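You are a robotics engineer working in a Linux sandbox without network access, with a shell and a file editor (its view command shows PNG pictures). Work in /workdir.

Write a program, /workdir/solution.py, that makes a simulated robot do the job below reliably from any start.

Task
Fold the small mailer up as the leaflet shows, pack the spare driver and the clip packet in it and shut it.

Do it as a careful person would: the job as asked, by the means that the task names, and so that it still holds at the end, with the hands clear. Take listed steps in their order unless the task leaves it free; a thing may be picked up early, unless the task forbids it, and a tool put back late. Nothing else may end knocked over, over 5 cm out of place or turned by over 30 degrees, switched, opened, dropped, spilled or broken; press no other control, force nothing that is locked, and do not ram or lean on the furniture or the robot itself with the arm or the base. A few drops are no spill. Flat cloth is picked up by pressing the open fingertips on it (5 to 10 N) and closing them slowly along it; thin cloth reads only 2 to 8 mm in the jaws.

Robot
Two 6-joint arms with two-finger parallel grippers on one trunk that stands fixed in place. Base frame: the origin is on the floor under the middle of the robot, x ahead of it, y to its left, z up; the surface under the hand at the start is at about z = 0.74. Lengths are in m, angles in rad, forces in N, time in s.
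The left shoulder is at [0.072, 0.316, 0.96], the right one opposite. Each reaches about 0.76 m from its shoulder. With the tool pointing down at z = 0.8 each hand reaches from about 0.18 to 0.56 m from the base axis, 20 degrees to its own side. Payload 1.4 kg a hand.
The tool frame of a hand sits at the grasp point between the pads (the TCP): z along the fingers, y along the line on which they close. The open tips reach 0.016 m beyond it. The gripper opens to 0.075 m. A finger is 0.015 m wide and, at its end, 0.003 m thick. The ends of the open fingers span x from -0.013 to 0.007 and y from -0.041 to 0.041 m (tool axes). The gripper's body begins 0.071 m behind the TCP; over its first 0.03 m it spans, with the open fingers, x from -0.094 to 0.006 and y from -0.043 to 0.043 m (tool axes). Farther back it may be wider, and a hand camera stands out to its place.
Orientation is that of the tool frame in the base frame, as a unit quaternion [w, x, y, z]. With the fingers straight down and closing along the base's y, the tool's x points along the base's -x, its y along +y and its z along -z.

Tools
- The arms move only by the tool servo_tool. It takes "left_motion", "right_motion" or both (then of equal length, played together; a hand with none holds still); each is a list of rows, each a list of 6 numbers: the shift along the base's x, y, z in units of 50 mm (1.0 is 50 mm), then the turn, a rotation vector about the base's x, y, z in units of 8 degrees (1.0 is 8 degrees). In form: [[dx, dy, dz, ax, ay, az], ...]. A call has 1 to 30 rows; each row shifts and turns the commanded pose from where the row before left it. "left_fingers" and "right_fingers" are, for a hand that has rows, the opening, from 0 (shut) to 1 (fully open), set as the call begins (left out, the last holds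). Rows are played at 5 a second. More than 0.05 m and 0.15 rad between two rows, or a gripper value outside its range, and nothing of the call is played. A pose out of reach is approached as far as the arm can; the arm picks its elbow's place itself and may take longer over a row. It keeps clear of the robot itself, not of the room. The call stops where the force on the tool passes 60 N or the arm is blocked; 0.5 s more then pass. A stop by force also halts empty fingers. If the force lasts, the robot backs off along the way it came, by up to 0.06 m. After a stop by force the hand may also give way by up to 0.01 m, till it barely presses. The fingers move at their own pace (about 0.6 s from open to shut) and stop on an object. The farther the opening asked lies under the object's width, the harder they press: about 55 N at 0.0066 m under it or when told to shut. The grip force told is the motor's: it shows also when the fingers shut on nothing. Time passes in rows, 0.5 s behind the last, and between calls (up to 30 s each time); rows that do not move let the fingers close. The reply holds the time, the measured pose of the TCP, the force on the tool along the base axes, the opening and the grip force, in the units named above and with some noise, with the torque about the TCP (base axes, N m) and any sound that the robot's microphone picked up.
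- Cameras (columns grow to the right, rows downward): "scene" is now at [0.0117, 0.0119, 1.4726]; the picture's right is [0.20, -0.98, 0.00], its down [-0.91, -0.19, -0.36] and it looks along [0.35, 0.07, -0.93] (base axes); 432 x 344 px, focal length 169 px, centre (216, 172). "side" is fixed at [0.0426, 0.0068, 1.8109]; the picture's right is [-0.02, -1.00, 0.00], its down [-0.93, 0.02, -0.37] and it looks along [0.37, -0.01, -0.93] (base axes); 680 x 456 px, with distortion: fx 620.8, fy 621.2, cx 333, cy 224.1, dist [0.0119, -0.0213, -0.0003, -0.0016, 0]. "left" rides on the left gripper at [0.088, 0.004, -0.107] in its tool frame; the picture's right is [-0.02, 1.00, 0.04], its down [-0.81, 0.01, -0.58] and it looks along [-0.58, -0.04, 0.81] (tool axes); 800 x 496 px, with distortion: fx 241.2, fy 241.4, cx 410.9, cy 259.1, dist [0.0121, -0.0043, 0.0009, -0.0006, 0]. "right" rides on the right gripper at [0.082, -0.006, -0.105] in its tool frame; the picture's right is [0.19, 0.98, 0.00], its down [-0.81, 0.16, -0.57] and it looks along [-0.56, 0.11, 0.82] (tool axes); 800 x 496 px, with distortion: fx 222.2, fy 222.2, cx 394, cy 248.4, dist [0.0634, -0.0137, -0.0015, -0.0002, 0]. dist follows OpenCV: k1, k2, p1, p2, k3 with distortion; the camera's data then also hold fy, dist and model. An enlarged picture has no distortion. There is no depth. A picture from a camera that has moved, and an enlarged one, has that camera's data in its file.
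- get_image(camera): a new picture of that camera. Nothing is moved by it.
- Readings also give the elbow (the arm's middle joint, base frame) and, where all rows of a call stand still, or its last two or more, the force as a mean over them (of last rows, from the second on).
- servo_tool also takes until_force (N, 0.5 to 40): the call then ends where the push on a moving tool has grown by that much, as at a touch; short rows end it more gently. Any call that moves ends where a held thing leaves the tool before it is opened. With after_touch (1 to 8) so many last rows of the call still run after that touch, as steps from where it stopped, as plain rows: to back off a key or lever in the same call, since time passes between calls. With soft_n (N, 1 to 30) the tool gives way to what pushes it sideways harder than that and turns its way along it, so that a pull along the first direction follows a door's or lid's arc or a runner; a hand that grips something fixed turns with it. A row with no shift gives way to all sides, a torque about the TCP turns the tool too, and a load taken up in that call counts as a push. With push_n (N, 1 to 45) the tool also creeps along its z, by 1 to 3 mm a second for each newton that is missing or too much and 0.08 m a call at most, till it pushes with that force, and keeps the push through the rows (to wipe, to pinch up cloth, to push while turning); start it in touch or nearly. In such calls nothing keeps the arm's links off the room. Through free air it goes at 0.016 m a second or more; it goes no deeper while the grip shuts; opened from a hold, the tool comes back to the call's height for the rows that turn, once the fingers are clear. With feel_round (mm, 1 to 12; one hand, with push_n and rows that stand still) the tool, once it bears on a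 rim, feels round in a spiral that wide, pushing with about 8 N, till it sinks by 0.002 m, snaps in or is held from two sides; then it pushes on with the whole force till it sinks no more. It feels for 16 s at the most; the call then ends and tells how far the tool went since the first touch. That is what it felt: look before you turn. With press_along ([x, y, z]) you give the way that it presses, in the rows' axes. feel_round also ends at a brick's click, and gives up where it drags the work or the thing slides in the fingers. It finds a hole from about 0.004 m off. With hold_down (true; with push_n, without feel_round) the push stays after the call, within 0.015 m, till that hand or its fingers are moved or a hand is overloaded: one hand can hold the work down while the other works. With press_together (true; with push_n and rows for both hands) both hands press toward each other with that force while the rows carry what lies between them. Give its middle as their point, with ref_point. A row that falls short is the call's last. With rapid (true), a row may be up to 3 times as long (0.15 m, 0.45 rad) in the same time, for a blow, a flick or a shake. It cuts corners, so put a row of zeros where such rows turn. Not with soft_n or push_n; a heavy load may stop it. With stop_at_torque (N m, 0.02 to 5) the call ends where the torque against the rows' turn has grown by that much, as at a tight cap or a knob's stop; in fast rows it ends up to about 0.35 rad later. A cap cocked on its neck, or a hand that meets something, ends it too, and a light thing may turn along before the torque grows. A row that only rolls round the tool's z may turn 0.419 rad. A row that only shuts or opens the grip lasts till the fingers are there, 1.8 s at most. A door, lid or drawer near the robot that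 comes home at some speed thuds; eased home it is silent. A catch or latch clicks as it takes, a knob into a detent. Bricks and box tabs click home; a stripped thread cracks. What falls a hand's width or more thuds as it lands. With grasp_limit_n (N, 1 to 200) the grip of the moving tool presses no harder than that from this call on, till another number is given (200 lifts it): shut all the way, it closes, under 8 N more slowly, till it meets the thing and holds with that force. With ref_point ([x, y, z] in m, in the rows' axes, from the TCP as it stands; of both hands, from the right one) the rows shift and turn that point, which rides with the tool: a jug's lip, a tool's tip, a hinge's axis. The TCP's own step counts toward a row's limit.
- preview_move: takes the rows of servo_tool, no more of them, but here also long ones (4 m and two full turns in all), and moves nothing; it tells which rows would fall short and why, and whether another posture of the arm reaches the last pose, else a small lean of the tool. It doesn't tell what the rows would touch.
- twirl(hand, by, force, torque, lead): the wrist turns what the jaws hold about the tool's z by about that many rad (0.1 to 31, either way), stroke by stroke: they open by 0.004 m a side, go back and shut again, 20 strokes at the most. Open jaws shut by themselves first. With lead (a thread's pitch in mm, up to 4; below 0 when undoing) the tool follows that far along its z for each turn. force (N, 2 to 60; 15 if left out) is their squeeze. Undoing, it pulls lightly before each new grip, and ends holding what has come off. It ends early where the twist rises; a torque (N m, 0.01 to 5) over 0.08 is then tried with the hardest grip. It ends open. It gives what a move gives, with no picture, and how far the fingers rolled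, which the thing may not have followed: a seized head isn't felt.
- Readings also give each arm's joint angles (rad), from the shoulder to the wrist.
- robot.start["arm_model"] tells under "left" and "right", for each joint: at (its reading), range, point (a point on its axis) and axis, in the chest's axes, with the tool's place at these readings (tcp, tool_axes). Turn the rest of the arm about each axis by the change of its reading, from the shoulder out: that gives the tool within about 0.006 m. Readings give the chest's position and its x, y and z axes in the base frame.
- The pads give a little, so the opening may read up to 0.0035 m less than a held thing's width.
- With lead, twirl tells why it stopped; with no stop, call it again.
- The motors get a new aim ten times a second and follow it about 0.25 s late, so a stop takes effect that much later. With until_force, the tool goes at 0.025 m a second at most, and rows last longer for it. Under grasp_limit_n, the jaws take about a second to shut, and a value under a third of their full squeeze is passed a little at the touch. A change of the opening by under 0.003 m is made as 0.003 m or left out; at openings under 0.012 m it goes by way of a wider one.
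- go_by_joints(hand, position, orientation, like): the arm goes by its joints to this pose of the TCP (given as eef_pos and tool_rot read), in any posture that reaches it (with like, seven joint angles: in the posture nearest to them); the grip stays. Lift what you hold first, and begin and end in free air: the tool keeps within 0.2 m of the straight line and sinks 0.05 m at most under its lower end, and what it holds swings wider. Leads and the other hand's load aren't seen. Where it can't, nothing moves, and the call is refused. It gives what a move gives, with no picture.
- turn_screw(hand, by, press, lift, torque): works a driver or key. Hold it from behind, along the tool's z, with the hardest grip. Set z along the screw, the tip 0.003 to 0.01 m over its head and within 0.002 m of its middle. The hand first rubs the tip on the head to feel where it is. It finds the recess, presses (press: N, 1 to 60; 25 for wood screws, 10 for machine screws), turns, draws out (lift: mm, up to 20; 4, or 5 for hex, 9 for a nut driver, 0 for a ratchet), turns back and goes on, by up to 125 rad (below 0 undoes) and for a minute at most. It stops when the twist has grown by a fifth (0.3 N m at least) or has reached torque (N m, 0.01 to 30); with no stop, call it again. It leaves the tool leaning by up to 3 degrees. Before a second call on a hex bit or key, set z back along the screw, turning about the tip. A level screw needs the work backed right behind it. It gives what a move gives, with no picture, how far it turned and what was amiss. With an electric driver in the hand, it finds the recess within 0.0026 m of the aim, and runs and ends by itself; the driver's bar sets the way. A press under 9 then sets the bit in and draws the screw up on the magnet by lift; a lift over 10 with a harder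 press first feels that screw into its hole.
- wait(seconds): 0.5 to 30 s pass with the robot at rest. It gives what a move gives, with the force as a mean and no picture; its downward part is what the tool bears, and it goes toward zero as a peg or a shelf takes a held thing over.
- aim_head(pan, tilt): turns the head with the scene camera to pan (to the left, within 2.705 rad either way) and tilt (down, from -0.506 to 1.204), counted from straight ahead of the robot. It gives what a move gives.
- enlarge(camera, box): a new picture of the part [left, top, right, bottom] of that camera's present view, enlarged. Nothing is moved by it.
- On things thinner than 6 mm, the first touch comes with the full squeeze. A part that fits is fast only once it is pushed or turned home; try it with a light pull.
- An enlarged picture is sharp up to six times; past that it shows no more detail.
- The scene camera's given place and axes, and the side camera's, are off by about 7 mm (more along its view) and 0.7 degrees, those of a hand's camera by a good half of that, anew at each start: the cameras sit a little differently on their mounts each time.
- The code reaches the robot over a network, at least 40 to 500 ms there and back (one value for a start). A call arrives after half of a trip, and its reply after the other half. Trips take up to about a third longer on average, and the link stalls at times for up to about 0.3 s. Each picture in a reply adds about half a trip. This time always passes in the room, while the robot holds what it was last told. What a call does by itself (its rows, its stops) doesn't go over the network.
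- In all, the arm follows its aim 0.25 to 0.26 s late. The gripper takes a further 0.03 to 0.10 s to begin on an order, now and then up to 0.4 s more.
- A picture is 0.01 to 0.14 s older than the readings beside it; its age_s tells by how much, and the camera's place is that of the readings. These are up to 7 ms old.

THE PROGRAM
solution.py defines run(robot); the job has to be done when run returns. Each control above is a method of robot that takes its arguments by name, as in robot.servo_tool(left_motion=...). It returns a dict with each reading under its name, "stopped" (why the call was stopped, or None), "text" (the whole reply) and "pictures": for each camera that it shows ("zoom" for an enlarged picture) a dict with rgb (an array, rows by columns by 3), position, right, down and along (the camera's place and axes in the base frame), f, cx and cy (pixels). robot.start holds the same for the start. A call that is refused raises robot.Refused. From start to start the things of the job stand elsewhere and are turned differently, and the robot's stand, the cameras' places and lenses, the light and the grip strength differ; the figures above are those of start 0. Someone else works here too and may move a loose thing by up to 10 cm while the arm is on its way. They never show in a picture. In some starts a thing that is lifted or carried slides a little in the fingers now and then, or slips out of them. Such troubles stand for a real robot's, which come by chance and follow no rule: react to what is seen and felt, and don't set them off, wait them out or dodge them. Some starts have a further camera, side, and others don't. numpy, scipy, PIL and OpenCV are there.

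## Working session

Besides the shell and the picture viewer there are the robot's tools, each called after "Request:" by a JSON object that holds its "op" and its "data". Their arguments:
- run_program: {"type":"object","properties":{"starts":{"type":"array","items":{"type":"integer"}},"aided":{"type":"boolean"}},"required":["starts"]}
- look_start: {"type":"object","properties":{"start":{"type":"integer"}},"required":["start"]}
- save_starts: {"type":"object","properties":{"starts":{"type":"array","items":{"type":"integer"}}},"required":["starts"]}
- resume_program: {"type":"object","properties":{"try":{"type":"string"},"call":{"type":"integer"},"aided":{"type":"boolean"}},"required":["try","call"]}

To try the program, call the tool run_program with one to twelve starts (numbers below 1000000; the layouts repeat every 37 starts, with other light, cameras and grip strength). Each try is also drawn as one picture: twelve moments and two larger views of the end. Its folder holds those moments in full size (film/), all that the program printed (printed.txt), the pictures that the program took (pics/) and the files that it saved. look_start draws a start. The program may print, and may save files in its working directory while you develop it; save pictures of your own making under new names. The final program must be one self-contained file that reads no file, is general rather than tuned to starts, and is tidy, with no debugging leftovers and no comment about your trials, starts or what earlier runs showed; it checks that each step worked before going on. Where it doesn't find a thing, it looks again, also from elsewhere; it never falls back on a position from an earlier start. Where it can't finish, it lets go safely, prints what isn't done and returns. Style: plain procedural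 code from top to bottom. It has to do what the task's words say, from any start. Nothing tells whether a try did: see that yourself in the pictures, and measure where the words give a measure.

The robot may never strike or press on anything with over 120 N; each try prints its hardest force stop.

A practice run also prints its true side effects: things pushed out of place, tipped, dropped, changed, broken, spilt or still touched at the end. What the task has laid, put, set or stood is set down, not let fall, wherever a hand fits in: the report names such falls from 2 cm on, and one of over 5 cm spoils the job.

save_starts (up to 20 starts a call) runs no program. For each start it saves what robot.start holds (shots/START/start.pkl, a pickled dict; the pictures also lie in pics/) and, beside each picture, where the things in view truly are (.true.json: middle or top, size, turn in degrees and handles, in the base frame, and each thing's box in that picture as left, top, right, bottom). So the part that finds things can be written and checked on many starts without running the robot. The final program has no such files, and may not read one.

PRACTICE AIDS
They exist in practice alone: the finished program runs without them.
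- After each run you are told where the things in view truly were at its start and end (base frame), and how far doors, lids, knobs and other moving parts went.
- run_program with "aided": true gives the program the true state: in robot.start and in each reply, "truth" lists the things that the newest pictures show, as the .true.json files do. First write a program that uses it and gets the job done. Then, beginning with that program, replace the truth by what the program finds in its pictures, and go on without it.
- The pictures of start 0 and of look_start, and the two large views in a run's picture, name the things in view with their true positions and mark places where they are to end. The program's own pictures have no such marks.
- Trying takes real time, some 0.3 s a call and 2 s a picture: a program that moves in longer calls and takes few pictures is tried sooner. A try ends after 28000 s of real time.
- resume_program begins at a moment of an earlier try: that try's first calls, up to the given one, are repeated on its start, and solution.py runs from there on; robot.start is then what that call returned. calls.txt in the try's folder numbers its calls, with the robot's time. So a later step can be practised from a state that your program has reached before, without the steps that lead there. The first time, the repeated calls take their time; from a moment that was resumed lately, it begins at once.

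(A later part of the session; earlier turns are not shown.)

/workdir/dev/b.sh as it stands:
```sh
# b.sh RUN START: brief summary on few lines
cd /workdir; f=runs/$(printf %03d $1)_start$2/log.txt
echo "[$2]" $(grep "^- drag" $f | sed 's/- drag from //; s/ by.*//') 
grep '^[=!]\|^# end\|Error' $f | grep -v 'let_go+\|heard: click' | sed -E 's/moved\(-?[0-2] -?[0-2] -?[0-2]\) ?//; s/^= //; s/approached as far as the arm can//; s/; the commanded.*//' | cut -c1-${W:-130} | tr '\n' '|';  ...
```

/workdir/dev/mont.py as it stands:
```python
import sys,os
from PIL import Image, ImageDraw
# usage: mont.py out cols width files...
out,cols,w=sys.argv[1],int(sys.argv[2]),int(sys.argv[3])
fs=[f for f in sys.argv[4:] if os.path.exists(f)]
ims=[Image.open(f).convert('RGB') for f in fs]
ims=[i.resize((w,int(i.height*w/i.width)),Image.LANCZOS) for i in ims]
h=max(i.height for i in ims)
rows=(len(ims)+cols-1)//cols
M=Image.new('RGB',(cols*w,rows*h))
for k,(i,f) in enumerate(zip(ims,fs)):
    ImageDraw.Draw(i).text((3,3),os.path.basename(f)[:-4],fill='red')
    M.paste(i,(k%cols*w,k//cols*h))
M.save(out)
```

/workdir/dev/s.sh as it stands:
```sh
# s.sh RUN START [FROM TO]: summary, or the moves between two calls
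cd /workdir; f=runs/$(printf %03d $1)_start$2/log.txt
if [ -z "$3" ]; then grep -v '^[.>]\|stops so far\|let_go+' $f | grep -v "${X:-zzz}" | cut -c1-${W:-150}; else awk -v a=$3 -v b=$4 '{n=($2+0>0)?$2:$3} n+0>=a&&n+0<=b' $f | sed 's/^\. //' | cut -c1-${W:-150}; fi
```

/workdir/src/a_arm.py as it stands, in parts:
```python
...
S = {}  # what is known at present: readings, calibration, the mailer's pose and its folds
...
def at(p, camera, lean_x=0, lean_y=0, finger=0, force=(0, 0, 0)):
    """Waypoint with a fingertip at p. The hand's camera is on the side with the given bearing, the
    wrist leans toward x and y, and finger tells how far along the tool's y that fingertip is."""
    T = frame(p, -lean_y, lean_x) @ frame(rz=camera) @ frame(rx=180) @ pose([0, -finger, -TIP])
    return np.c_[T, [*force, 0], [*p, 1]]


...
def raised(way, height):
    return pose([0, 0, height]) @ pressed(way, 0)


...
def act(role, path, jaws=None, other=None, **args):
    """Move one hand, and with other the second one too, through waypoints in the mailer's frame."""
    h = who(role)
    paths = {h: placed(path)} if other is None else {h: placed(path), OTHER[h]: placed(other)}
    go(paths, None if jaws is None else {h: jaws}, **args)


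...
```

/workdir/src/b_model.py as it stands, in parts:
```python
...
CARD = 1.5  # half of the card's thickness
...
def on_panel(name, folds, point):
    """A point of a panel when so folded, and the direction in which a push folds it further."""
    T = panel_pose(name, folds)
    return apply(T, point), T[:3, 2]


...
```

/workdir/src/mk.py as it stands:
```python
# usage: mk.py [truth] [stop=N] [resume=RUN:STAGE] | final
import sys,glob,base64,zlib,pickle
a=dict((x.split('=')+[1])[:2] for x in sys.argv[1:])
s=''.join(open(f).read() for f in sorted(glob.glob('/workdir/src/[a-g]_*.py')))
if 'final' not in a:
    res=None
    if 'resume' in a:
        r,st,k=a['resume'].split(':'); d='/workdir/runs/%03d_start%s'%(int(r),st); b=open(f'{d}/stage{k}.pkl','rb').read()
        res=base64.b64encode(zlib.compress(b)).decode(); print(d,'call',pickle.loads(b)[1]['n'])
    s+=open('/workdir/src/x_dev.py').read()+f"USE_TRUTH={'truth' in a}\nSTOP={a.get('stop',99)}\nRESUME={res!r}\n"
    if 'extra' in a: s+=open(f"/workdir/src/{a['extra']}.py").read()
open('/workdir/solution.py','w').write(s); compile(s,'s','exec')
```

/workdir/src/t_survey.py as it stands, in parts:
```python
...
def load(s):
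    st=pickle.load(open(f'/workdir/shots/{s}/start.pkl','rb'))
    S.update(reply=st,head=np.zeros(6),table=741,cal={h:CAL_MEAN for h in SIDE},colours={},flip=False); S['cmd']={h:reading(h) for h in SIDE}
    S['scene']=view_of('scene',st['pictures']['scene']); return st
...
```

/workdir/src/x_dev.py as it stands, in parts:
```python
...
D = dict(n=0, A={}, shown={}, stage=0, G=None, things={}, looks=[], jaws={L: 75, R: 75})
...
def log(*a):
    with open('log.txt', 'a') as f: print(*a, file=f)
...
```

Request:
{"op": "run_program", "data": {"starts": [2,14,36,9], "aided": true}}

```text
start 2: the program ran to its end; ended at 475 s after 293 calls; force stops 0; side effects: none; picture: runs/079_start2/film.png
truly, at the start (base frame, m): small mailer middle [0.415, -0.206, 0.749], turned -147.0 degrees; spare driver middle [0.423, -0.486, 0.757], turned -98.0 degrees; small mailer inside top [0.417, -0.21, 0.75], turned -147.0 degrees; clip packet middle [0.427, 0.168, 0.755], turned -52.0 degrees; small mailer right back ear middle [0.368, -0.332, 0.749], turned to 0.0 degrees (shut 90.0, open 0.0); small mailer right lid wing middle [0.42, -0.394, 0.749], turned to 0.0 degrees (shut 90.0, open 0.0); small mailer right inner wall middle [0.263, -0.306, 0.749], turned to -0.0 degrees (shut 90.0, open 0.0); small mailer right wall top middle [0.289, -0.289, 0.749], turned to -0.0 degrees (shut 90.0, open 0.0); small mailer right outer wall middle [0.316, -0.271, 0.749], turned to -0.0 degrees (shut 90.0, open 0.0); small mailer front wall middle [0.37, -0.139, 0.749], turned to 0.0 degrees (shut 90.0, open 0.0); small mailer back wall middle [0.459, -0.274, 0.749], turned to -0.0 degrees (shut 90.0, open 0.0); small mailer lid middle [0.502, -0.34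, 0.749], turned to -0.0 degrees (shut 90.0, open 0.0); small mailer right front ear middle [0.281, -0.199, 0.749], turned to -0.0 degrees (shut 90.0, open 0.0); small mailer left front ear middle [0.461, -0.081, 0.749], turned to -0.0 degrees (shut 90.0, open 0.0); small mailer tuck flap middle [0.543, -0.402, 0.749], turned to -0.0 degrees (shut 90.0, open 0.0); small mailer left lid wing middle [0.584, -0.286, 0.749], turned to 0.0 degrees (shut 90.0, open 0.0)
truly, at the end (base frame, m): small mailer middle [0.349, -0.263, 0.749], turned -124.0 degrees; spare driver middle [0.423, -0.486, 0.757], turned -98.0 degrees; small mailer inside top [0.352, -0.265, 0.75], turned -124.0 degrees; clip packet middle [0.373, 0.366, 0.755], turned -90.0 degrees; small mailer tuck flap middle [0.422, -0.312, 0.927], turned to 17.3 degrees (shut 90.0, open 0.0); small mailer right lid wing middle [0.359, -0.388, 0.854], turned to 0.2 degrees (shut 90.0, open 0.0); small mailer lid middle [0.413, -0.306, 0.854], turned to -0.1 degrees (shut 90.0, open 0.0); small mailer left lid wing middle [0.467, -0.224, 0.854], turned to 0.0 degrees (shut 90.0, open 0.0); small mailer right back ear middle [0.343, -0.387, 0.774], turned to -15.7 degrees (shut 90.0, open 0.0); small mailer back wall middle [0.397, -0.295, 0.777], turned to 76.1 degrees (shut 90.0, open 0.0); small mailer right front ear middle [0.23, -0.313, 0.768], turned to 0.0 degrees (shut 90.0, open 0.0); small mailer right outer wall middle [0.284, -0.361, 0.749], turned to 0.0 degrees (shut 90.0, open 0.0); small mailer front wall middle [0.288, -0.223, 0.769], turned to 43.5 degrees (shut 90.0, open 0.0); small mailer right wall top middle [0.266, -0.388, 0.749], turned to -0.0 degrees (shut 90.0, open 0.0); small mailer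 right inner wall middle [0.248, -0.414, 0.749], turned to -0.0 degrees (shut 90.0, open 0.0); small mailer left back ear middle [0.461, -0.21, 0.774], turned to -15.7 degrees (shut 90.0, open 0.0)
truly, parts that move: small mailer right back ear turns from 90 (shut) to 0 (open) degrees: 0 at the start, -37.8 to 0 on the way, -15.7 at the end; small mailer right lid wing turns from 90 (shut) to 0 (open) degrees: 0 at the start, 0 to 0.2 on the way, 0.2 at the end; small mailer right inner wall turns from 90 (shut) to 0 (open) degrees: -0 at the start, -0 to -0 on the way, -0 at the end; small mailer right wall top turns from 90 (shut) to 0 (open) degrees: -0 at the start, -0 to -0 on the way, -0 at the end; small mailer right outer wall turns from 90 (shut) to 0 (open) degrees: -0 at the start, -0 to 0.1 on the way, 0 at the end; small mailer front wall turns from 90 (shut) to 0 (open) degrees: 0 at the start, 0 to 57.9 on the way, 43.5 at the end; small mailer back wall turns from 90 (shut) to 0 (open) degrees: -0 at the start, -0 to 151.5 on the way, 76.1 at the end; small mailer lid turns from 90 (shut) to 0 (open) degrees: -0 at the start, -0.1 to 9.4 on the way, -0.1 at the end
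The mailer is not folded, packed and shut: the front wall doesn't stay up.

start 14: the program ran to its end; ended at 1026 s after 574 calls; force stops 0; side effects: none; picture: runs/079_start14/film.png
truly, at the start (base frame, m): small mailer middle [0.47, -0.174, 0.742], turned 15.0 degrees; spare driver middle [0.607, 0.267, 0.75], turned -141.0 degrees; small mailer inside top [0.469, -0.17, 0.743], turned 15.0 degrees; clip packet middle [0.373, -0.358, 0.748], turned -50.0 degrees; small mailer left outer wall middle [0.357, -0.204, 0.742], turned to -0.0 degrees (shut 90.0, open 0.0); small mailer left wall top middle [0.325, -0.212, 0.742], turned to -0.0 degrees (shut 90.0, open 0.0); small mailer left front ear middle [0.387, -0.278, 0.742], turned to -0.0 degrees (shut 90.0, open 0.0); small mailer left inner wall middle [0.295, -0.22, 0.742], turned to -0.0 degrees (shut 90.0, open 0.0); small mailer left back ear middle [0.346, -0.125, 0.742], turned to 0.0 degrees (shut 90.0, open 0.0); small mailer front wall middle [0.491, -0.252, 0.742], turned to 0.0 degrees (shut 90.0, open 0.0); small mailer back wall middle [0.45, -0.096, 0.742], turned to -0.0 degrees (shut 90.0, open 0.0); small mailer left lid wing middle [0.335, -0.044, 0.742], turned to 0.0 degrees (shut 90.0, open 0.0); small mailer lid middle [0.43, -0.02, 0.742], turned to -0.0 degrees (shut 90.0, open 0.0); small mailer right front ear middle [0.594, -0.223, 0.742], turned to -0.0 degrees (shut 90.0, open 0.0); small mailer right outer wall middle [0.584, -0.144, 0.742], turned to -0.0 degrees (shut 90.0, open 0.0); small mailer right back ear middle [0.554, -0.07, 0.742], turned to 0.0 degrees (shut 90.0, open 0.0)
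truly, at the end (base frame, m): small mailer middle [0.431, -0.001, 0.742], turned -90.0 degrees; spare driver middle [0.447, -0.005, 0.753], turned 91.0 degrees; small mailer inside top [0.435, -0.001, 0.743], turned -90.0 degrees; small mailer left wall top middle [0.431, 0.084, 0.8], turned to 80.9 degrees (shut 90.0, open 0.0); small mailer right wall top middle [0.432, -0.086, 0.8], turned to 81.6 degrees (shut 90.0, open 0.0); small mailer left front ear middle [0.402, 0.084, 0.77], turned to 89.4 degrees (shut 90.0, open 0.0); small mailer right front ear middle [0.402, -0.086, 0.77], turned to 89.4 degrees (shut 90.0, open 0.0); small mailer left outer wall middle [0.431, 0.087, 0.771], turned to 89.6 degrees (shut 90.0, open 0.0); small mailer right outer wall middle [0.432, -0.09, 0.771], turned to 89.6 degrees (shut 90.0, open 0.0); small mailer left inner wall middle [0.431, 0.08, 0.773], turned to 98.3 degrees (shut 90.0, open 0.0); small mailer right inner wall middle [0.432, -0.082, 0.773], turned to 97.6 degrees (shut 90.0, open 0.0); small mailer left lid wing middle [0.432, 0.071, 0.777], turned to 103.3 degrees (shut 90.0, open 0.0); small mailer right lid wing middle [0.433, -0.073, 0.777], turned to 103.2 degrees (shut 90.0, open 0.0); small mailer left back ear middle [0.459, 0.084, 0.769], turned to 89.5 degrees (shut 90.0, open 0.0); small mailer right back ear middle [0.46, -0.086, 0.769], turned to 89.5 degrees (shut 90.0, open 0.0); small mailer lid middle [0.432, -0.001, 0.797], turned to 91.4 degrees (shut 90.0, open 0.0)
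truly, parts that move: small mailer left outer wall turns from 90 (shut) to 0 (open) degrees: -0 at the start, -0.4 to 90.4 on the way, 89.6 at the end; small mailer left wall top turns from 90 (shut) to 0 (open) degrees: -0 at the start, -0 to 98.9 on the way, 80.9 at the end; small mailer left front ear turns from 90 (shut) to 0 (open) degrees: -0 at the start, -55.6 to 153.7 on the way, 89.4 at the end; small mailer left inner wall turns from 90 (shut) to 0 (open) degrees: -0 at the start, -0.3 to 112 on the way, 98.3 at the end; small mailer left back ear turns from 90 (shut) to 0 (open) degrees: 0 at the start, -69.6 to 151.8 on the way, 89.5 at the end; small mailer front wall turns from 90 (shut) to 0 (open) degrees: 0 at the start, 0 to 154 on the way, 89.3 at the end; small mailer back wall turns from 90 (shut) to 0 (open) degrees: -0 at the start, -0 to 159.8 on the way, 91.2 at the end; small mailer left lid wing turns from 90 (shut) to 0 (open) degrees: 0 at the start, -2.1 to 172 on the way, 103.3 at the end

start 36: the program ran to its end; ended at 168 s after 102 calls; force stops 0; side effects: none; picture: runs/079_start36/film.png
truly, at the start (base frame, m): small mailer middle [0.525, 0.038, 0.743], turned 127.0 degrees; spare driver middle [0.521, 0.315, 0.75], turned -170.0 degrees; small mailer inside top [0.521, 0.036, 0.745], turned 127.0 degrees; clip packet middle [0.635, -0.21, 0.75], turned 171.0 degrees; small mailer right lid wing middle [0.338, 0.02, 0.743], turned to 0.0 degrees (shut 90.0, open 0.0); small mailer right back ear middle [0.397, 0.076, 0.743], turned to 0.0 degrees (shut 90.0, open 0.0); small mailer right inner wall middle [0.415, 0.183, 0.743], turned to 0.0 degrees (shut 90.0, open 0.0); small mailer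 right wall top middle [0.434, 0.158, 0.743], turned to -0.0 degrees (shut 90.0, open 0.0); small mailer right outer wall middle [0.454, 0.132, 0.743], turned to -0.0 degrees (shut 90.0, open 0.0); small mailer lid middle [0.398, -0.058, 0.743], turned to -0.0 degrees (shut 90.0, open 0.0); small mailer tuck flap middle [0.338, -0.103, 0.743], turned to -0.0 degrees (shut 90.0, open 0.0); small mailer back wall middle [0.46, -0.01, 0.743], turned to -0.0 degrees (shut 90.0, open 0.0); small mailer right front ear middle [0.523, 0.172, 0.743], turned to -0.0 degrees (shut 90.0, open 0.0); small mailer left lid wing middle [0.457, -0.136, 0.743], turned to 0.0 degrees (shut 90.0, open 0.0); small mailer front wall middle [0.589, 0.087, 0.743], turned to 0.0 degrees (shut 90.0, open 0.0); small mailer left back ear middle [0.527, -0.095, 0.743], turned to 0.0 degrees (shut 90.0, open 0.0)
truly, at the end (base frame, m): small mailer middle [0.508, 0.031, 0.744], turned 153.0 degrees; spare driver middle [0.521, 0.377, 0.75], turned -120.0 degrees; small mailer inside top [0.506, 0.027, 0.745], turned 153.0 degrees; clip packet middle [0.526, -0.367, 0.75], turned 91.0 degrees; small mailer tuck flap middle [0.401, -0.178, 0.744], turned to -0.0 degrees (shut 90.0, open 0.0); small mailer right front ear middle [0.448, 0.15, 0.744], turned to 0.1 degrees (shut 90.0, open 0.0); small mailer right inner wall middle [0.346, 0.114, 0.744], turned to 0.0 degrees (shut 90.0, open 0.0); small mailer lid middle [0.435, -0.111, 0.744], turned to 0.0 degrees (shut 90.0, open 0.0); small mailer right wall top middle [0.374, 0.099, 0.744], turned to 0.0 degrees (shut 90.0, open 0.0); small mailer left lid wing middle [0.522, -0.156, 0.744], turned to 0.0 degrees (shut 90.0, open 0.0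); small mailer right lid wing middle [0.347, -0.066, 0.744], turned to -0.0 degrees (shut 90.0, open 0.0); small mailer right outer wall middle [0.403, 0.085, 0.744], turned to 0.0 degrees (shut 90.0, open 0.0); small mailer back wall middle [0.471, -0.041, 0.744], turned to 0.0 degrees (shut 90.0, open 0.0); small mailer front wall middle [0.544, 0.102, 0.744], turned to 0.0 degrees (shut 90.0, open 0.0); small mailer right back ear middle [0.376, 0.01, 0.744], turned to 0.0 degrees (shut 90.0, open 0.0); small mailer left back ear middle [0.567, -0.088, 0.744], turned to 0.0 degrees (shut 90.0, open 0.0)
truly, parts that move: small mailer right lid wing turns from 90 (shut) to 0 (open) degrees: 0 at the start, 0 to 0 on the way, -0 at the end; small mailer right back ear turns from 90 (shut) to 0 (open) degrees: 0 at the start, 0 to 0 on the way, 0 at the end; small mailer right inner wall turns from 90 (shut) to 0 (open) degrees: 0 at the start, 0 to 0 on the way, 0 at the end; small mailer right wall top turns from 90 (shut) to 0 (open) degrees: -0 at the start, -0 to -0 on the way, 0 at the end; small mailer right outer wall turns from 90 (shut) to 0 (open) degrees: -0 at the start, -0 to -0 on the way, 0 at the end; small mailer lid turns from 90 (shut) to 0 (open) degrees: -0 at the start, -0 to -0 on the way, 0 at the end; small mailer tuck flap turns from 90 (shut) to 0 (open) degrees: -0 at the start, -0 to -0 on the way, -0 at the end; small mailer back wall turns from 90 (shut) to 0 (open) degrees: -0 at the start, -0 to -0 on the way, 0 at the end
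The mailer is not folded, packed and shut: the flat mailer is out of reach.

start 9: the program ran to its end; ended at 1086 s after 624 calls; force stops 0; side effects: none; picture: runs/079_start9/film.png
truly, at the start (base frame, m): small mailer middle [0.406, -0.111, 0.748], turned -132.0 degrees; spare driver middle [0.494, 0.174, 0.756], turned 178.0 degrees; small mailer inside top [0.409, -0.114, 0.75], turned -132.0 degrees; clip packet middle [0.29, -0.359, 0.755], turned 121.0 degrees; small mailer right back ear middle [0.393, -0.244, 0.748], turned to 0.0 degrees (shut 90.0, open 0.0); small mailer right wall top middle [0.306, -0.223, 0.748], turned to -0.0 degrees (shut 90.0, open 0.0); small mailer right inner wall middle [0.285, -0.246, 0.748], turned to -0.0 degrees (shut 90.0, open 0.0); small mailer right outer wall middle [0.328, -0.199, 0.748], turned to -0.0 degrees (shut 90.0, open 0.0); small mailer right lid wing middle [0.46, -0.291, 0.748], turned to 0.0 degrees (shut 90.0, open 0.0); small mailer right front ear middle [0.275, -0.139, 0.748], turned to -0.0 degrees (shut 90.0, open 0.0); small mailer back wall middle [0.466, -0.165, 0.748], turned to -0.0 degrees (shut 90.0, open 0.0); small mailer lid middle [0.525, -0.217, 0.748], turned to -0.0 degrees (shut 90.0, open 0.0); small mailer front wall middle [0.346, -0.058, 0.748], turned to 0.0 degrees (shut 90.0, open 0.0); small mailer tuck flap middle [0.581, -0.268, 0.748], turned to -0.0 degrees (shut 90.0, open 0.0); small mailer left back ear middle [0.536, -0.084, 0.748], turned to 0.0 degrees (shut 90.0, open 0.0); small mailer left lid wing middle [0.59, -0.145, 0.748], turned to 0.0 degrees (shut 90.0, open 0.0)
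truly, at the end (base frame, m): small mailer middle [0.389, -0.002, 0.748], turned -86.0 degrees; spare driver middle [0.41, -0.007, 0.759], turned -86.0 degrees; small mailer inside top [0.393, -0.001, 0.75], turned -86.0 degrees; clip packet middle [0.408, 0.002, 0.775], turned -86.0 degrees; small mailer left wall top middle [0.383, 0.083, 0.807], turned to 81.2 degrees (shut 90.0, open 0.0); small mailer right wall top middle [0.396, -0.087, 0.807], turned to 85.8 degrees (shut 90.0, open 0.0); small mailer left lid wing middle [0.38, 0.07, 0.803], turned to 103.2 degrees (shut 90.0, open 0.0); small mailer right lid wing middle [0.391, -0.074, 0.803], turned to 103.2 degrees (shut 90.0, open 0.0); small mailer right front ear middle [0.367, -0.089, 0.776], turned to 89.4 degrees (shut 90.0, open 0.0); small mailer left outer wall middle [0.383, 0.087, 0.778], turned to 89.6 degrees (shut 90.0, open 0.0); small mailer right outer wall middle [0.396, -0.09, 0.778], turned to 89.5 degrees (shut 90.0, open 0.0); small mailer left front ear middle [0.354, 0.081, 0.776], turned to 89.4 degrees (shut 90.0, open 0.0); small mailer left inner wall middle [0.383, 0.08, 0.779], turned to 98.0 degrees (shut 90.0, open 0.0); small mailer right inner wall middle [0.396, -0.083, 0.779], turned to 93.5 degrees (shut 90.0, open 0.0); small mailer left back ear middle [0.411, 0.086, 0.776], turned to 89.5 degrees (shut 90.0, open 0.0); small mailer right back ear middle [0.424, -0.084, 0.776], turned to 89.5 degrees (shut 90.0, open 0.0)
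truly, parts that move: small mailer right back ear turns from 90 (shut) to 0 (open) degrees: 0 at the start, -72 to 150.7 on the way, 89.5 at the end; small mailer right wall top turns from 90 (shut) to 0 (open) degrees: -0 at the start, -0 to 98.7 on the way, 85.8 at the end; small mailer right inner wall turns from 90 (shut) to 0 (open) degrees: -0 at the start, -0 to 110.8 on the way, 93.5 at the end; small mailer right outer wall turns from 90 (shut) to 0 (open) degrees: -0 at the start, -0.1 to 90.4 on the way, 89.5 at the end; small mailer right lid wing turns from 90 (shut) to 0 (open) degrees: 0 at the start, -1.2 to 172 on the way, 103.2 at the end; small mailer right front ear turns from 90 (shut) to 0 (open) degrees: -0 at the start, -59.3 to 154.4 on the way, 89.4 at the end; small mailer back wall turns from 90 (shut) to 0 (open) degrees: -0 at the start, -0 to 160.7 on the way, 91.2 at the end; small mailer lid turns from 90 (shut) to 0 (open) degrees: -0 at the start, -6.3 to 91.5 on the way, 70.3 at the end
The mailer is not shut: the lid doesn't stay shut.
```

```bash
cd /workdir; for s in 2 36 14 9; do W=90 bash dev/b.sh 79 $s | cut -c1-2300; done
```

```text
[2] (444 -250 -147) (443 -121 -145) (446 -4 -142) (454 -6 180)
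156 start_tuck tuck=18|173 start_back_wall back=33|199 fold_back_wall back=90 Lbe=-17 Rbe=-17|216 start_front_wall front=14 back=82|235 fold_front_wall moved(-1 18 -13) front=41|254 fold_front_wall moved(-1 16 -12)|! CUT 260 fold_front_wall a pose is out of reach|270 fold_front_wall moved(-75 295 80) back=76|! TEXT 277 approach+3 left hand out of reach, : row 17 (row 17: the arm would meet the rob|! CUT 277 fold_front_wall a pose is out of reach|287 fold_front_wall |# end 293 t=474 real 548 cpu 15|
[36] (481 3 127) (478 -12 148) (481 -19 152)
# end 102 t=168 real 158 cpu 7|
[14] (457 -124 15) (460 -56 14) (478 -11 13)
142 start_tuck tuck=18|159 start_back_wall back=33|183 fold_back_wall back=96 Lbe=-38 Rbe=-38|200 start_front_wall front=13 back=83|226 fold_front_wall front=91 Lfe=-30 Rfe=-26|237 <lambda> moved(0 4 0)|254 start_side Linner=19|271 start_side Rinner=19|293 fold_ears Lfe=90 Lbe=89|315 fold_ears Rfe=92 Rbe=88|332 raise_side Router=36|345 crease_side Router=28 Rtop=47 Rinner=16|360 straighten_walls back=92|388 roll_side Router=90 Rtop=81 Rinner=99|405 raise_side Louter=36|418 crease_side Louter=28 Ltop=45 Linner=16|448 roll_side Louter=90 Ltop=81 Linner=98|468 <lambda> |490 <lambda> |515 fold_tuck moved(1 5 -0) tuck=92|557 fold_wings moved(0 3 0) lid=25 Lwing=104 Rwing=103|574 shut_lid lid=91|# end 574 t=1026 real 1354 cpu 18|
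[9] (437 -144 -131) (418 -22 -131) (419 18 -161)
142 start_tuck tuck=18|159 start_back_wall back=33|185 fold_back_wall back=96 Lbe=-36 Rbe=-36|202 start_front_wall front=14 back=82|229 fold_front_wall front=92 Lfe=-29 Rfe=-31|240 <lambda> moved(-3 -2 -0)|257 start_side moved(-4 4 2) Linner=17|274 start_side moved(4 3 -3) Rinner=18|296 fold_ears front=86 Lfe=90 Lbe=87|318 fold_ears back=74 Rfe=90 Rbe=88|335 raise_side Router=36|348 crease_side moved(-3 1 0) Router=29 Rtop=48 Rinner=15|363 straighten_walls back=92|389 roll_side Router=90 Rtop=83 Rinner=96|406 raise_side Louter=36|419 crease_side moved(4 1 0) Louter=28 Ltop=48 Linner=15|445 roll_side Louter=90 Ltop=81 Linner=98|465 <lambda> moved(4 3 0)|486 <lambda> |511 fold_tuck moved(1 7 -1) tuck=92|553 fold_wings moved(-1 4 0) lid=25 Lwing=104 Rwing=104|! TEXT 558 shut_lid+14 stopped in row 2 (left hand): the held thing left the tool|570 shut_lid moved(-2 -6 1) lid=71 tuck=103|586 shut_lid moved(1 -9 1)|602 shut_lid moved(0 -10 1)|618 shut_lid moved(1 -9 1)|# end 624 t=1086 real 1411 cpu 18|
```

```bash
cd /workdir && f() { bash dev/s.sh 79 $1 $2 $3 | grep -v "stand_by" | sed 's/g0.0//g; s/fold_front_wall/ffw/' | cut -c1-130; }; f 2 217 234; echo; f 9 208 216; echo; f 9 554 569; echo; f 14 558 573
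```

```text
217 approach+3 r(191 161 138)e(1 1 -2)F(2 2 0)
218 ffw+8 r(26 4 51)e(1 1 1)F(1 1 0)
219 approach+3 r(24 11 28)e(-1 -1 3)F(-1 -0 1)
220 hold_down+3 r(16 14 11)e(-2 0 3)F(-2 -0 1)
221 hold_down+4 r(14 15 4)e(-1 -0 2)F(-1 -0 2)
222 hold_down+5 r(15 13 3)e(0 -2 1)F(-2 -3 28)
223 approach+3 l(-45 -190 71)e(3 0 1)F(-4 -1 -1)
224 ffw+11 l(-48 -111 -0)e(0 -6 -1)F(1 -0 2)
225 ffw+12 l(-49 -32 4)e(-1 -13 -27)F(2 -3 1) box(-0 16 -9 0) front=58
227 overfold+9 l(-46 -81 33)e(2 -1 -2)F(3 2 1)g5.9 box(0 22 -13 0) front=41
228 ffw+14 l(-29 -150 77)e(1 -0 -3)F(-3 -0 -1)g5.9 box(0 22 -13 0)
229 ffw+16 r(17 24 4)e(2 9 2)F(-0 -0 1)g5.9 box(-1 18 -13 0)
230 ffw+17 r(23 6 32)e(-2 1 2)F(1 1 -0)g5.9 box(-1 18 -13 0)
231 ffw+18 r(189 161 138)e(-1 1 -2)F(2 0 0)g5.9 box(-1 18 -13 0)

208 hold_down+5 r(20 11 4)e(5 -4 2)F(0 -1 28)
209 approach+3 l(-45 -190 70)e(3 -0 -0)F(4 1 0)
210 ffw+11 l(-50 -112 1)e(-2 -7 -0)F(-2 -3 1)
211 ffw+12 l(-50 -25 26)e(-2 -6 -5)F(-6 -5 2) front=135
212 overfold+7 l(-50 -24 25)e(-2 -6 -5)F(-2 -7 6) Rfe=-4 Lfe=-4
213 overfold+7 l(-50 -23 24)e(-2 -7 -4)F(1 -7 8) Rfe=-7 front=138 Lfe=-7
214 overfold+7 l(-51 -23 24)e(-3 -6 -5)F(-0 -7 10) Rfe=-10 Lfe=-10
215 overfold+7 l(-50 -22 22)e(-2 -7 -5)F(0 -8 11) Rfe=-14 front=142 Lfe=-14
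216 overfold+7 l(-51 -21 22)e(-3 -7 -4)F(-0 -9 13) Rfe=-18 front=143 Lfe=-18

554 approach+3 l(-142 -9 177)e(-2 1 -3)F(-0 -1 0)g43.8
555 shut_lid+11 l(-2 3 159)e(-2 2 -2)F(-4 -5 -2)g43.8
556 shut_lid+12 l(-1 1 123)e(-1 0 1)F(0 0 1)g44.1 box(-0 3 0 0) lid=31 tuck=102
557 shut_lid+13 l(-2 -18 96)e(-2 4 -2)F(1 2 1)g44.1 box(-0 3 0 0) lid=49 tuck=106
! TEXT 558 shut_lid+14 stopped in row 2 (left hand): the held thing left the tool; the commanded pose is now the measured one
559 shut_lid+14 l(-1 -18 97)e(-1 2 -0)F(1 1 3)g32.5 box(-0 2 0 0) lid=51 tuck=116
560 shut_lid+15 l(-1 -28 75)e(-1 2 1)F(-1 1 3)g32.8 box(-1 2 0 0) lid=70 tuck=109
561 shut_lid+21 l(-2 -32 75)e(-2 2 1)F(-2 -1 2)g38.9 tuck=103
562 shut_lid+21 l(-2 -35 78)e(-2 5 1)F(-2 -1 0)g49.9
563 shut_lid+21 l(-0 -46 75)e(-0 7 -1)F(2 3 1)g75.1 box(-1 -3 0 0)
564 shut_lid+22 l(-2 -51 53)e(-2 5 -2)F(1 -1 12)g75.1 box(-2 -5 0 0) lid=91 tuck=93
566 shut_lid+24 l(-2 -57 156)e(-2 -0 -3)F(0 0 -2)g75.1 box(-2 -6 1 0) lid=71 tuck=103

558 approach+3 l(-142 -11 180)e(-2 -1 0)F(-1 -0 1)g44.1
559 shut_lid+11 l(0 -1 163)e(0 -2 1)F(-4 -4 -2)g44.1
560 shut_lid+12 l(0 -2 125)e(0 -2 4)F(2 4 2)g44.1 lid=29 tuck=103
561 shut_lid+13 l(0 -21 97)e(0 1 -1)F(1 1 1)g44.1 lid=48 tuck=106
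562 shut_lid+14 l(0 -20 96)e(0 -1 -1)F(1 -0 4)g35.1 box(-0 -2 -0 0) lid=50 tuck=116
563 shut_lid+15 l(0 -30 79)e(0 1 5)F(2 1 4)g34.4 box(-0 -2 -0 0) lid=66 tuck=112
564 shut_lid+19 l(0 -32 73)e(0 -1 -1)F(-0 -0 3)g34.4 box(-0 -2 -0 0) lid=72 tuck=108
565 shut_lid+21 l(-1 -34 74)e(-1 1 0)F(-1 0 -0)g39.7 box(-0 -2 -0 0) tuck=103
566 shut_lid+21 l(-0 -37 77)e(-0 4 0)F(-2 -1 2)g49.8 box(-0 -2 -0 0)
567 shut_lid+21 l(1 -44 74)e(1 10 -2)F(2 3 2)g74.8 box(-0 -2 -0 0)
568 shut_lid+22 l(0 -46 54)e(0 10 -1)F(0 -0 12)g74.8 box(-0 -2 -0 0) lid=92 tuck=94
570 shut_lid+24 l(-3 -56 155)e(-3 0 -3)F(-0 1 -2)g74.5 box(-0 -2 -0 0)
```

```bash
cd /workdir && grep -n "Rtop" runs/079_start9/log.txt | tail -3 | cut -c1-140; for s in 9 14; do python3 - <<EOF
import pickle
r=pickle.load(open('runs/079_start$s/looks.pkl','rb'))
for x in r:
    if x['step']=='shut_lid': print(x['n'],{k:v for k,v in x['A'].items() if k in('front','back','lid','tuck','left top','right top')})
EOF
done; python3 dev/mont.py v/a.png 3 480 $(ls runs/079_start9/pics/*.png | tail -3) $(ls runs/079_start14/pics/*.png | tail -3)
```

```text
328:. 376 lock_side+12 r(77 -6 4)e(-3 -2 -4)F(-1 2 22)g9.9 Rtop=84 Rinner=97
339:= 389 roll_side moved(-0 -1 0) Router=90 Rtop=83 Rinner=96
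408:. 459 put_down+3 l(4 23 14)e(2 2 5)F(-2 -2 1)g44.4 box(4 4 1 0) Rtop=86 Rinner=94
567 {'right top': 85.8, 'back': 91.3, 'lid': 70.6, 'front': 89.2, 'tuck': 103.0, 'left top': 81.2}
583 {'right top': 85.8, 'back': 91.2, 'lid': 70.3, 'front': 89.3, 'tuck': 103.1, 'left top': 81.2}
599 {'right top': 85.8, 'back': 91.2, 'lid': 70.4, 'front': 89.3, 'tuck': 103.1, 'left top': 81.2}
615 {'right top': 85.8, 'back': 91.2, 'lid': 70.3, 'front': 89.3, 'tuck': 103.1, 'left top': 81.2}
571 {'left top': 80.9, 'front': 89.3, 'back': 91.2, 'lid': 91.4, 'tuck': 93.6, 'right top': 81.6}
```

View /workdir/v/a.png

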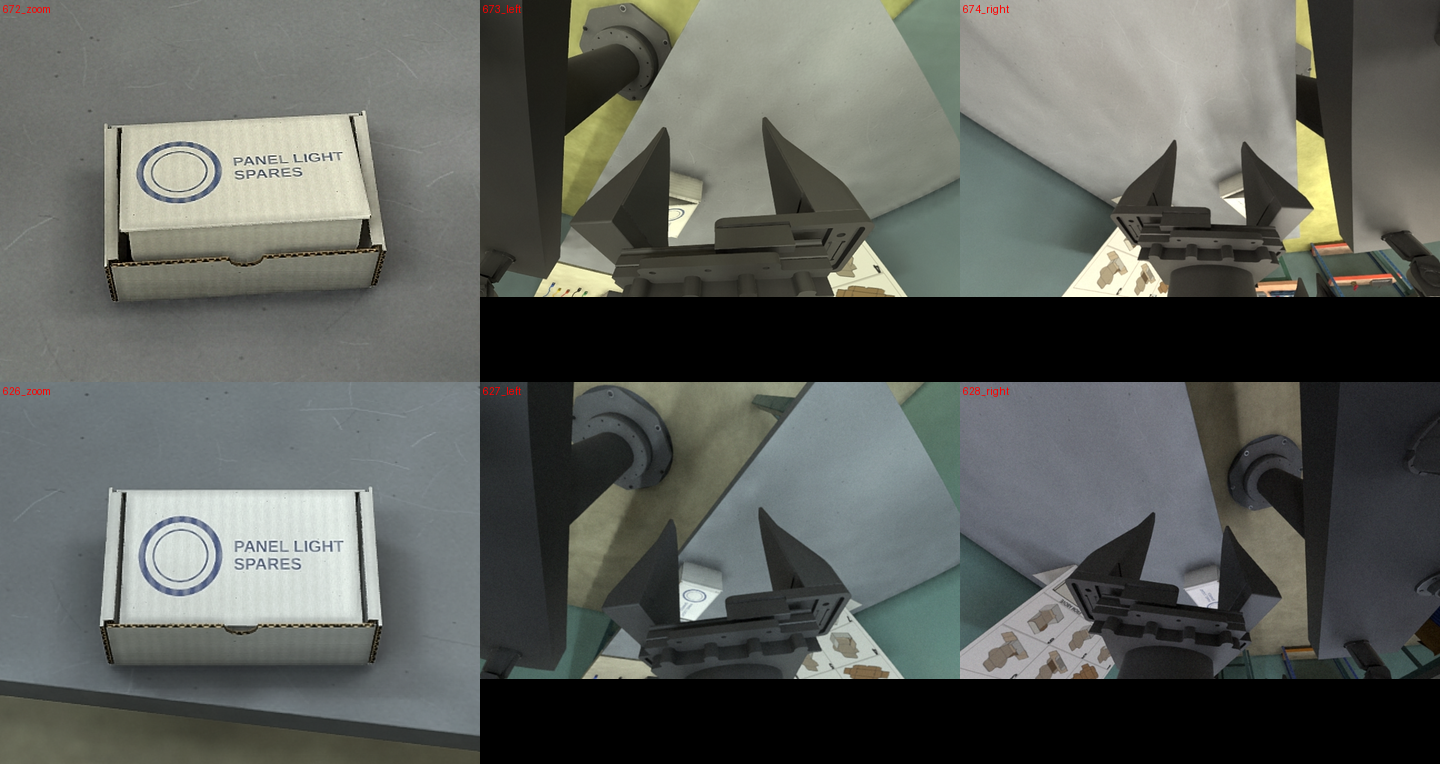

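```bash
cd /workdir && cat > src/y1.py <<'EOF'

def show(tag): log('- A', tag, {k: D['A'][k] for k in ('front', 'back', 'lid', 'tuck', 'left wing', 'right wing')})
_shut = shut_lid
def shut_lid():
    _shut(); show('first'); S['box'] = D['G'] @ D['B']
    for y, F, x in ((-40, 6, 25), (-40, 30, 25), (-10, 40, 0)):
        def way(angle, force):
            p, n = on_panel('lid', {'back': 91, 'lid': angle}, [x, 160 - y, -CARD])
            return at(p, 180, -15, 0, 0, [0, 0, -force])
        act(L, raised(way(65, 0), 20), jaws=0)
        act(L, [way(70, 0), way(80, 1), way(90, 2)], step=8); show('2N')
        act(L, [way(91, F / 2), way(91, F)], step=15, still=3); show(F)
        for a, f in ((91, 2), (91, 0), (88, 0), (84, 0)):
            act(L, way(a, f), step=8); show((a, f))
        act(L, raised(way(65, 0), 20)); show('off')
        if D['A']['lid'] > 88: break
    raise SystemExit
EOF
python3 src/mk.py truth resume=79:9:13 extra=y1
```

```text
/workdir/runs/079_start9 call 553
```

Request:
{"op": "resume_program", "data": {"try": "079_start9", "call": 553, "aided": true}}

```text
start 9: the program ran to its end; ended at 1028 s after 38 calls; force stops 0; side effects: none; picture: runs/080_start9/film.png
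truly, at the start (base frame, m): small mailer middle [0.406, -0.111, 0.748], turned -132.0 degrees; spare driver middle [0.494, 0.174, 0.756], turned 178.0 degrees; small mailer inside top [0.409, -0.114, 0.75], turned -132.0 degrees; clip packet middle [0.29, -0.359, 0.755], turned 121.0 degrees; small mailer right back ear middle [0.393, -0.244, 0.748], turned to 0.0 degrees (shut 90.0, open 0.0); small mailer right wall top middle [0.306, -0.223, 0.748], turned to -0.0 degrees (shut 90.0, open 0.0); small mailer right inner wall middle [0.285, -0.246, 0.748], turned to -0.0 degrees (shut 90.0, open 0.0); small mailer right outer wall middle [0.328, -0.199, 0.748], turned to -0.0 degrees (shut 90.0, open 0.0); small mailer right lid wing middle [0.46, -0.291, 0.748], turned to 0.0 degrees (shut 90.0, open 0.0); small mailer right front ear middle [0.275, -0.139, 0.748], turned to -0.0 degrees (shut 90.0, open 0.0); small mailer back wall middle [0.466, -0.165, 0.748], turned to -0.0 degrees (shut 90.0, open 0.0); small mailer lid middle [0.525, -0.217, 0.748], turned to -0.0 degrees (shut 90.0, open 0.0); small mailer front wall middle [0.346, -0.058, 0.748], turned to 0.0 degrees (shut 90.0, open 0.0); small mailer tuck flap middle [0.581, -0.268, 0.748], turned to -0.0 degrees (shut 90.0, open 0.0); small mailer left back ear middle [0.536, -0.084, 0.748], turned to 0.0 degrees (shut 90.0, open 0.0); small mailer left lid wing middle [0.59, -0.145, 0.748], turned to 0.0 degrees (shut 90.0, open 0.0)
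truly, at the end (base frame, m): small mailer middle [0.414, 0.004, 0.748], turned -89.0 degrees; spare driver middle [0.43, -0.003, 0.759], turned -90.0 degrees; small mailer inside top [0.418, 0.004, 0.75], turned -89.0 degrees; clip packet middle [0.429, 0.007, 0.775], turned -89.0 degrees; small mailer lid middle [0.417, 0.004, 0.822], turned to 71.0 degrees (shut 90.0, open 0.0); small mailer tuck flap middle [0.367, 0.003, 0.812], turned to 102.8 degrees (shut 90.0, open 0.0); small mailer right lid wing middle [0.412, -0.068, 0.802], turned to 103.2 degrees (shut 90.0, open 0.0); small mailer left lid wing middle [0.409, 0.076, 0.802], turned to 103.2 degrees (shut 90.0, open 0.0); small mailer front wall middle [0.362, 0.003, 0.777], turned to 89.3 degrees (shut 90.0, open 0.0); small mailer right wall top middle [0.416, -0.081, 0.807], turned to 85.8 degrees (shut 90.0, open 0.0); small mailer left wall top middle [0.412, 0.089, 0.807], turned to 81.2 degrees (shut 90.0, open 0.0); small mailer back wall middle [0.465, 0.005, 0.778], turned to 91.1 degrees (shut 90.0, open 0.0); small mailer right inner wall middle [0.416, -0.077, 0.779], turned to 93.5 degrees (shut 90.0, open 0.0); small mailer left inner wall middle [0.412, 0.086, 0.779], turned to 98.0 degrees (shut 90.0, open 0.0); small mailer right outer wall middle [0.416, -0.084, 0.778], turned to 89.5 degrees (shut 90.0, open 0.0); small mailer left outer wall middle [0.412, 0.093, 0.778], turned to 89.6 degrees (shut 90.0, open 0.0)
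truly, parts that move: small mailer right back ear turns from 90 (shut) to 0 (open) degrees: 0 at the start, -72 to 150.7 on the way, 89.5 at the end; small mailer right wall top turns from 90 (shut) to 0 (open) degrees: -0 at the start, -0 to 98.7 on the way, 85.8 at the end; small mailer right inner wall turns from 90 (shut) to 0 (open) degrees: -0 at the start, -0 to 110.8 on the way, 93.5 at the end; small mailer right outer wall turns from 90 (shut) to 0 (open) degrees: -0 at the start, -0.1 to 90.4 on the way, 89.5 at the end; small mailer right lid wing turns from 90 (shut) to 0 (open) degrees: 0 at the start, -1.2 to 172 on the way, 103.2 at the end; small mailer right front ear turns from 90 (shut) to 0 (open) degrees: -0 at the start, -59.3 to 154.4 on the way, 89.4 at the end; small mailer back wall turns from 90 (shut) to 0 (open) degrees: -0 at the start, -0 to 160.7 on the way, 91.1 at the end; small mailer lid turns from 90 (shut) to 0 (open) degrees: -0 at the start, -6.3 to 91.5 on the way, 71 at the end
```

```bash
cd /workdir && grep "^- A\|^!" runs/080_start9/log.txt | tr -d "'{}" | cut -c1-150
```

```text
! TEXT 559 shut_lid+14 stopped in row 2 (left hand): the held thing left the tool; the commanded pose is now the measured one
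- A first front: 89.3, back: 91.3, lid: 70.2, tuck: 103.2, left wing: 103.3, right wing: 103.2
- A 2N front: 89.3, back: 91.2, lid: 89.6, tuck: 91.8, left wing: 103.3, right wing: 103.2
- A 6 front: 89.3, back: 91.2, lid: 91.5, tuck: 91.5, left wing: 103.3, right wing: 103.2
- A (91, 2) front: 89.3, back: 91.2, lid: 91.5, tuck: 91.4, left wing: 103.3, right wing: 103.2
- A (91, 0) front: 89.3, back: 91.2, lid: 91.4, tuck: 91.4, left wing: 103.3, right wing: 103.2
- A (88, 0) front: 89.3, back: 91.1, lid: 89.7, tuck: 91.4, left wing: 103.3, right wing: 103.2
- A (84, 0) front: 89.3, back: 91.1, lid: 85.6, tuck: 93.7, left wing: 103.3, right wing: 103.2
- A off front: 89.3, back: 91.1, lid: 70.2, tuck: 103.1, left wing: 103.3, right wing: 103.2
- A 2N front: 89.3, back: 91.1, lid: 89.9, tuck: 91.4, left wing: 103.3, right wing: 103.2
- A 30 front: 89.3, back: 91.3, lid: 91.5, tuck: 91.2, left wing: 103.3, right wing: 103.2
- A (91, 2) front: 89.3, back: 91.3, lid: 91.4, tuck: 91.1, left wing: 103.3, right wing: 103.2
- A (91, 0) front: 89.3, back: 91.2, lid: 91.0, tuck: 91.1, left wing: 103.3, right wing: 103.2
- A (88, 0) front: 89.3, back: 91.1, lid: 89.1, tuck: 91.1, left wing: 103.3, right wing: 103.2
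- A (84, 0) front: 89.3, back: 91.1, lid: 86.4, tuck: 93.1, left wing: 103.3, right wing: 103.2
- A off front: 89.3, back: 91.1, lid: 71.1, tuck: 102.8, left wing: 103.3, right wing: 103.2
- A 2N front: 89.3, back: 91.1, lid: 88.5, tuck: 91.4, left wing: 103.3, right wing: 103.2
- A 40 front: 89.3, back: 91.3, lid: 91.5, tuck: 91.2, left wing: 103.3, right wing: 103.2
- A (91, 2) front: 89.3, back: 91.2, lid: 90.4, tuck: 91.2, left wing: 103.3, right wing: 103.2
- A (91, 0) front: 89.3, back: 91.2, lid: 90.3, tuck: 91.2, left wing: 103.3, right wing: 103.2
- A (88, 0) front: 89.3, back: 91.1, lid: 89.4, tuck: 91.2, left wing: 103.2, right wing: 103.2
- A (84, 0) front: 89.3, back: 91.1, lid: 86.4, tuck: 93.1, left wing: 103.2, right wing: 103.2
- A off front: 89.3, back: 91.1, lid: 71.0, tuck: 102.8, left wing: 103.2, right wing: 103.2
```

```bash
cd /workdir && grep -h "click" runs/079_start9/log.txt runs/079_start14/log.txt runs/077_start22/log.txt | cut -c3-60 | tr '\n' '|'; echo; f() { bash dev/s.sh 79 $1 $2 $3 | grep -v "stand_by\|ease_off" | sed 's/g0.0//g' | cut -c1-130; }; f 9 372 385; f 9 456 463; python3 - <<'EOF'
import pickle
for d in ('079_start9','079_start14','077_start22','075_start25'):
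    r=pickle.load(open(f'/workdir/runs/{d}/looks.pkl','rb'))
    print(d,[(x['n'],)+tuple(x['A'].get(k) for k in('right top','right inner','left top','left inner')) for x in r if x['A'].get('right top',0)>60][:7:2], {k:r[-1]['A'][k] for k in ('front','back','lid','tuck')})
EOF
```

```text
TEXT 376 lock_side+12 heard: click|TEXT 432 lock_side+12 heard: click|TEXT 375 lock_side+12 heard: click|TEXT 435 lock_side+12 heard: click|TEXT 541 lock_side+12 heard: click|TEXT 597 lock_side+12 heard: click|
372 lock_side+4 r(58 -6 6)e(0 -2 -1)F(-0 0 1)g31.3 Rinner=58
373 lock_side+5 r(71 -6 6)e(8 -2 -4)F(2 -0 -1)g9.0 Rtop=69 Rinner=111
374 lock_side+12 r(76 -6 8)e(-4 -2 0)F(7 -4 21)g9.3 Rtop=72 Rinner=108
375 lock_side+12 r(76 -6 7)e(-4 -2 -1)F(5 -2 24)g9.9 Rtop=74 Rinner=107
! TEXT 376 lock_side+12 heard: click
376 lock_side+12 r(77 -6 4)e(-3 -2 -4)F(-1 2 22)g9.9 Rtop=84 Rinner=97
377 lock_side+12 r(81 -5 4)e(0 -1 -5)F(-2 1 -0)g9.3
378 lock_side+13 r(81 -3 11)e(1 1 -0)F(-2 2 -1)g54.5
379 lock_side+14 r(82 -26 88)e(2 -2 -4)F(-1 2 -1)g54.5
383 lock_side+17 r(85 -3 93)e(2 0 1)F(-2 2 0)
384 lock_side+18 r(86 -7 60)e(3 -4 -2)F(0 -0 13)
385 lock_side+19 r(86 -5 98)e(3 -2 -4)F(-0 1 -2)
456 pack+9 l(-231 -23 96)e(-1 -1 -4)F(-1 -3 -1)g37.4
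457 pack+10 l(-2 -13 97)e(-2 -1 -3)F(-4 -4 -1)g37.4
458 put_down+2 l(5 19 12)e(3 -2 3)F(-4 -4 2)g37.4 box(3 3 0 0)
459 put_down+3 l(4 23 14)e(2 2 5)F(-2 -2 1)g44.4 box(4 4 1 0) Rtop=86 Rinner=94
460 put_down+4 l(-3 -9 97)e(-3 3 -3)F(-4 -2 0)g44.4 box(4 3 0 0)
461 pack+13 l(-151 -20 118)e(-1 2 -2)F(1 2 -0)g44.4 box(4 3 0 0)
079_start9 [(386, 83.2, 96.0, 1.1, 17.3), (416, 83.2, 96.0, 48.5, 14.6), (462, 85.8, 93.5, 81.2, 98.0), (508, 85.8, 93.5, 81.2, 98.0)] {'front': 89.3, 'back': 91.2, 'lid': 70.3, 'tuck': 103.1}
079_start14 [(385, 80.6, 98.6, 1.1, 19.2), (415, 80.6, 98.6, 44.8, 15.6), (465, 81.6, 97.7, 80.8, 98.4), (512, 81.6, 97.7, 80.8, 98.4)] {'front': 89.3, 'back': 91.2, 'lid': 91.4, 'tuck': 93.6}
077_start22 [(551, 80.9, 98.3, 1.1, 18.7), (581, 80.9, 98.3, 48.9, 15.3), (626, 80.9, 98.3, 82.8, 96.4), (664, 80.9, 98.3, 82.8, 96.4)] {'front': 89.2, 'back': 91.3, 'lid': 91.0, 'tuck': 91.8}
075_start25 [(498, 80.4, 98.8, 82.5, 96.8), (538, 80.4, 98.7, 82.5, 96.8), (590, 80.5, 98.7, 82.5, 96.7)] {'front': 89.3, 'back': 91.3, 'lid': 91.3, 'tuck': 95.4}
```

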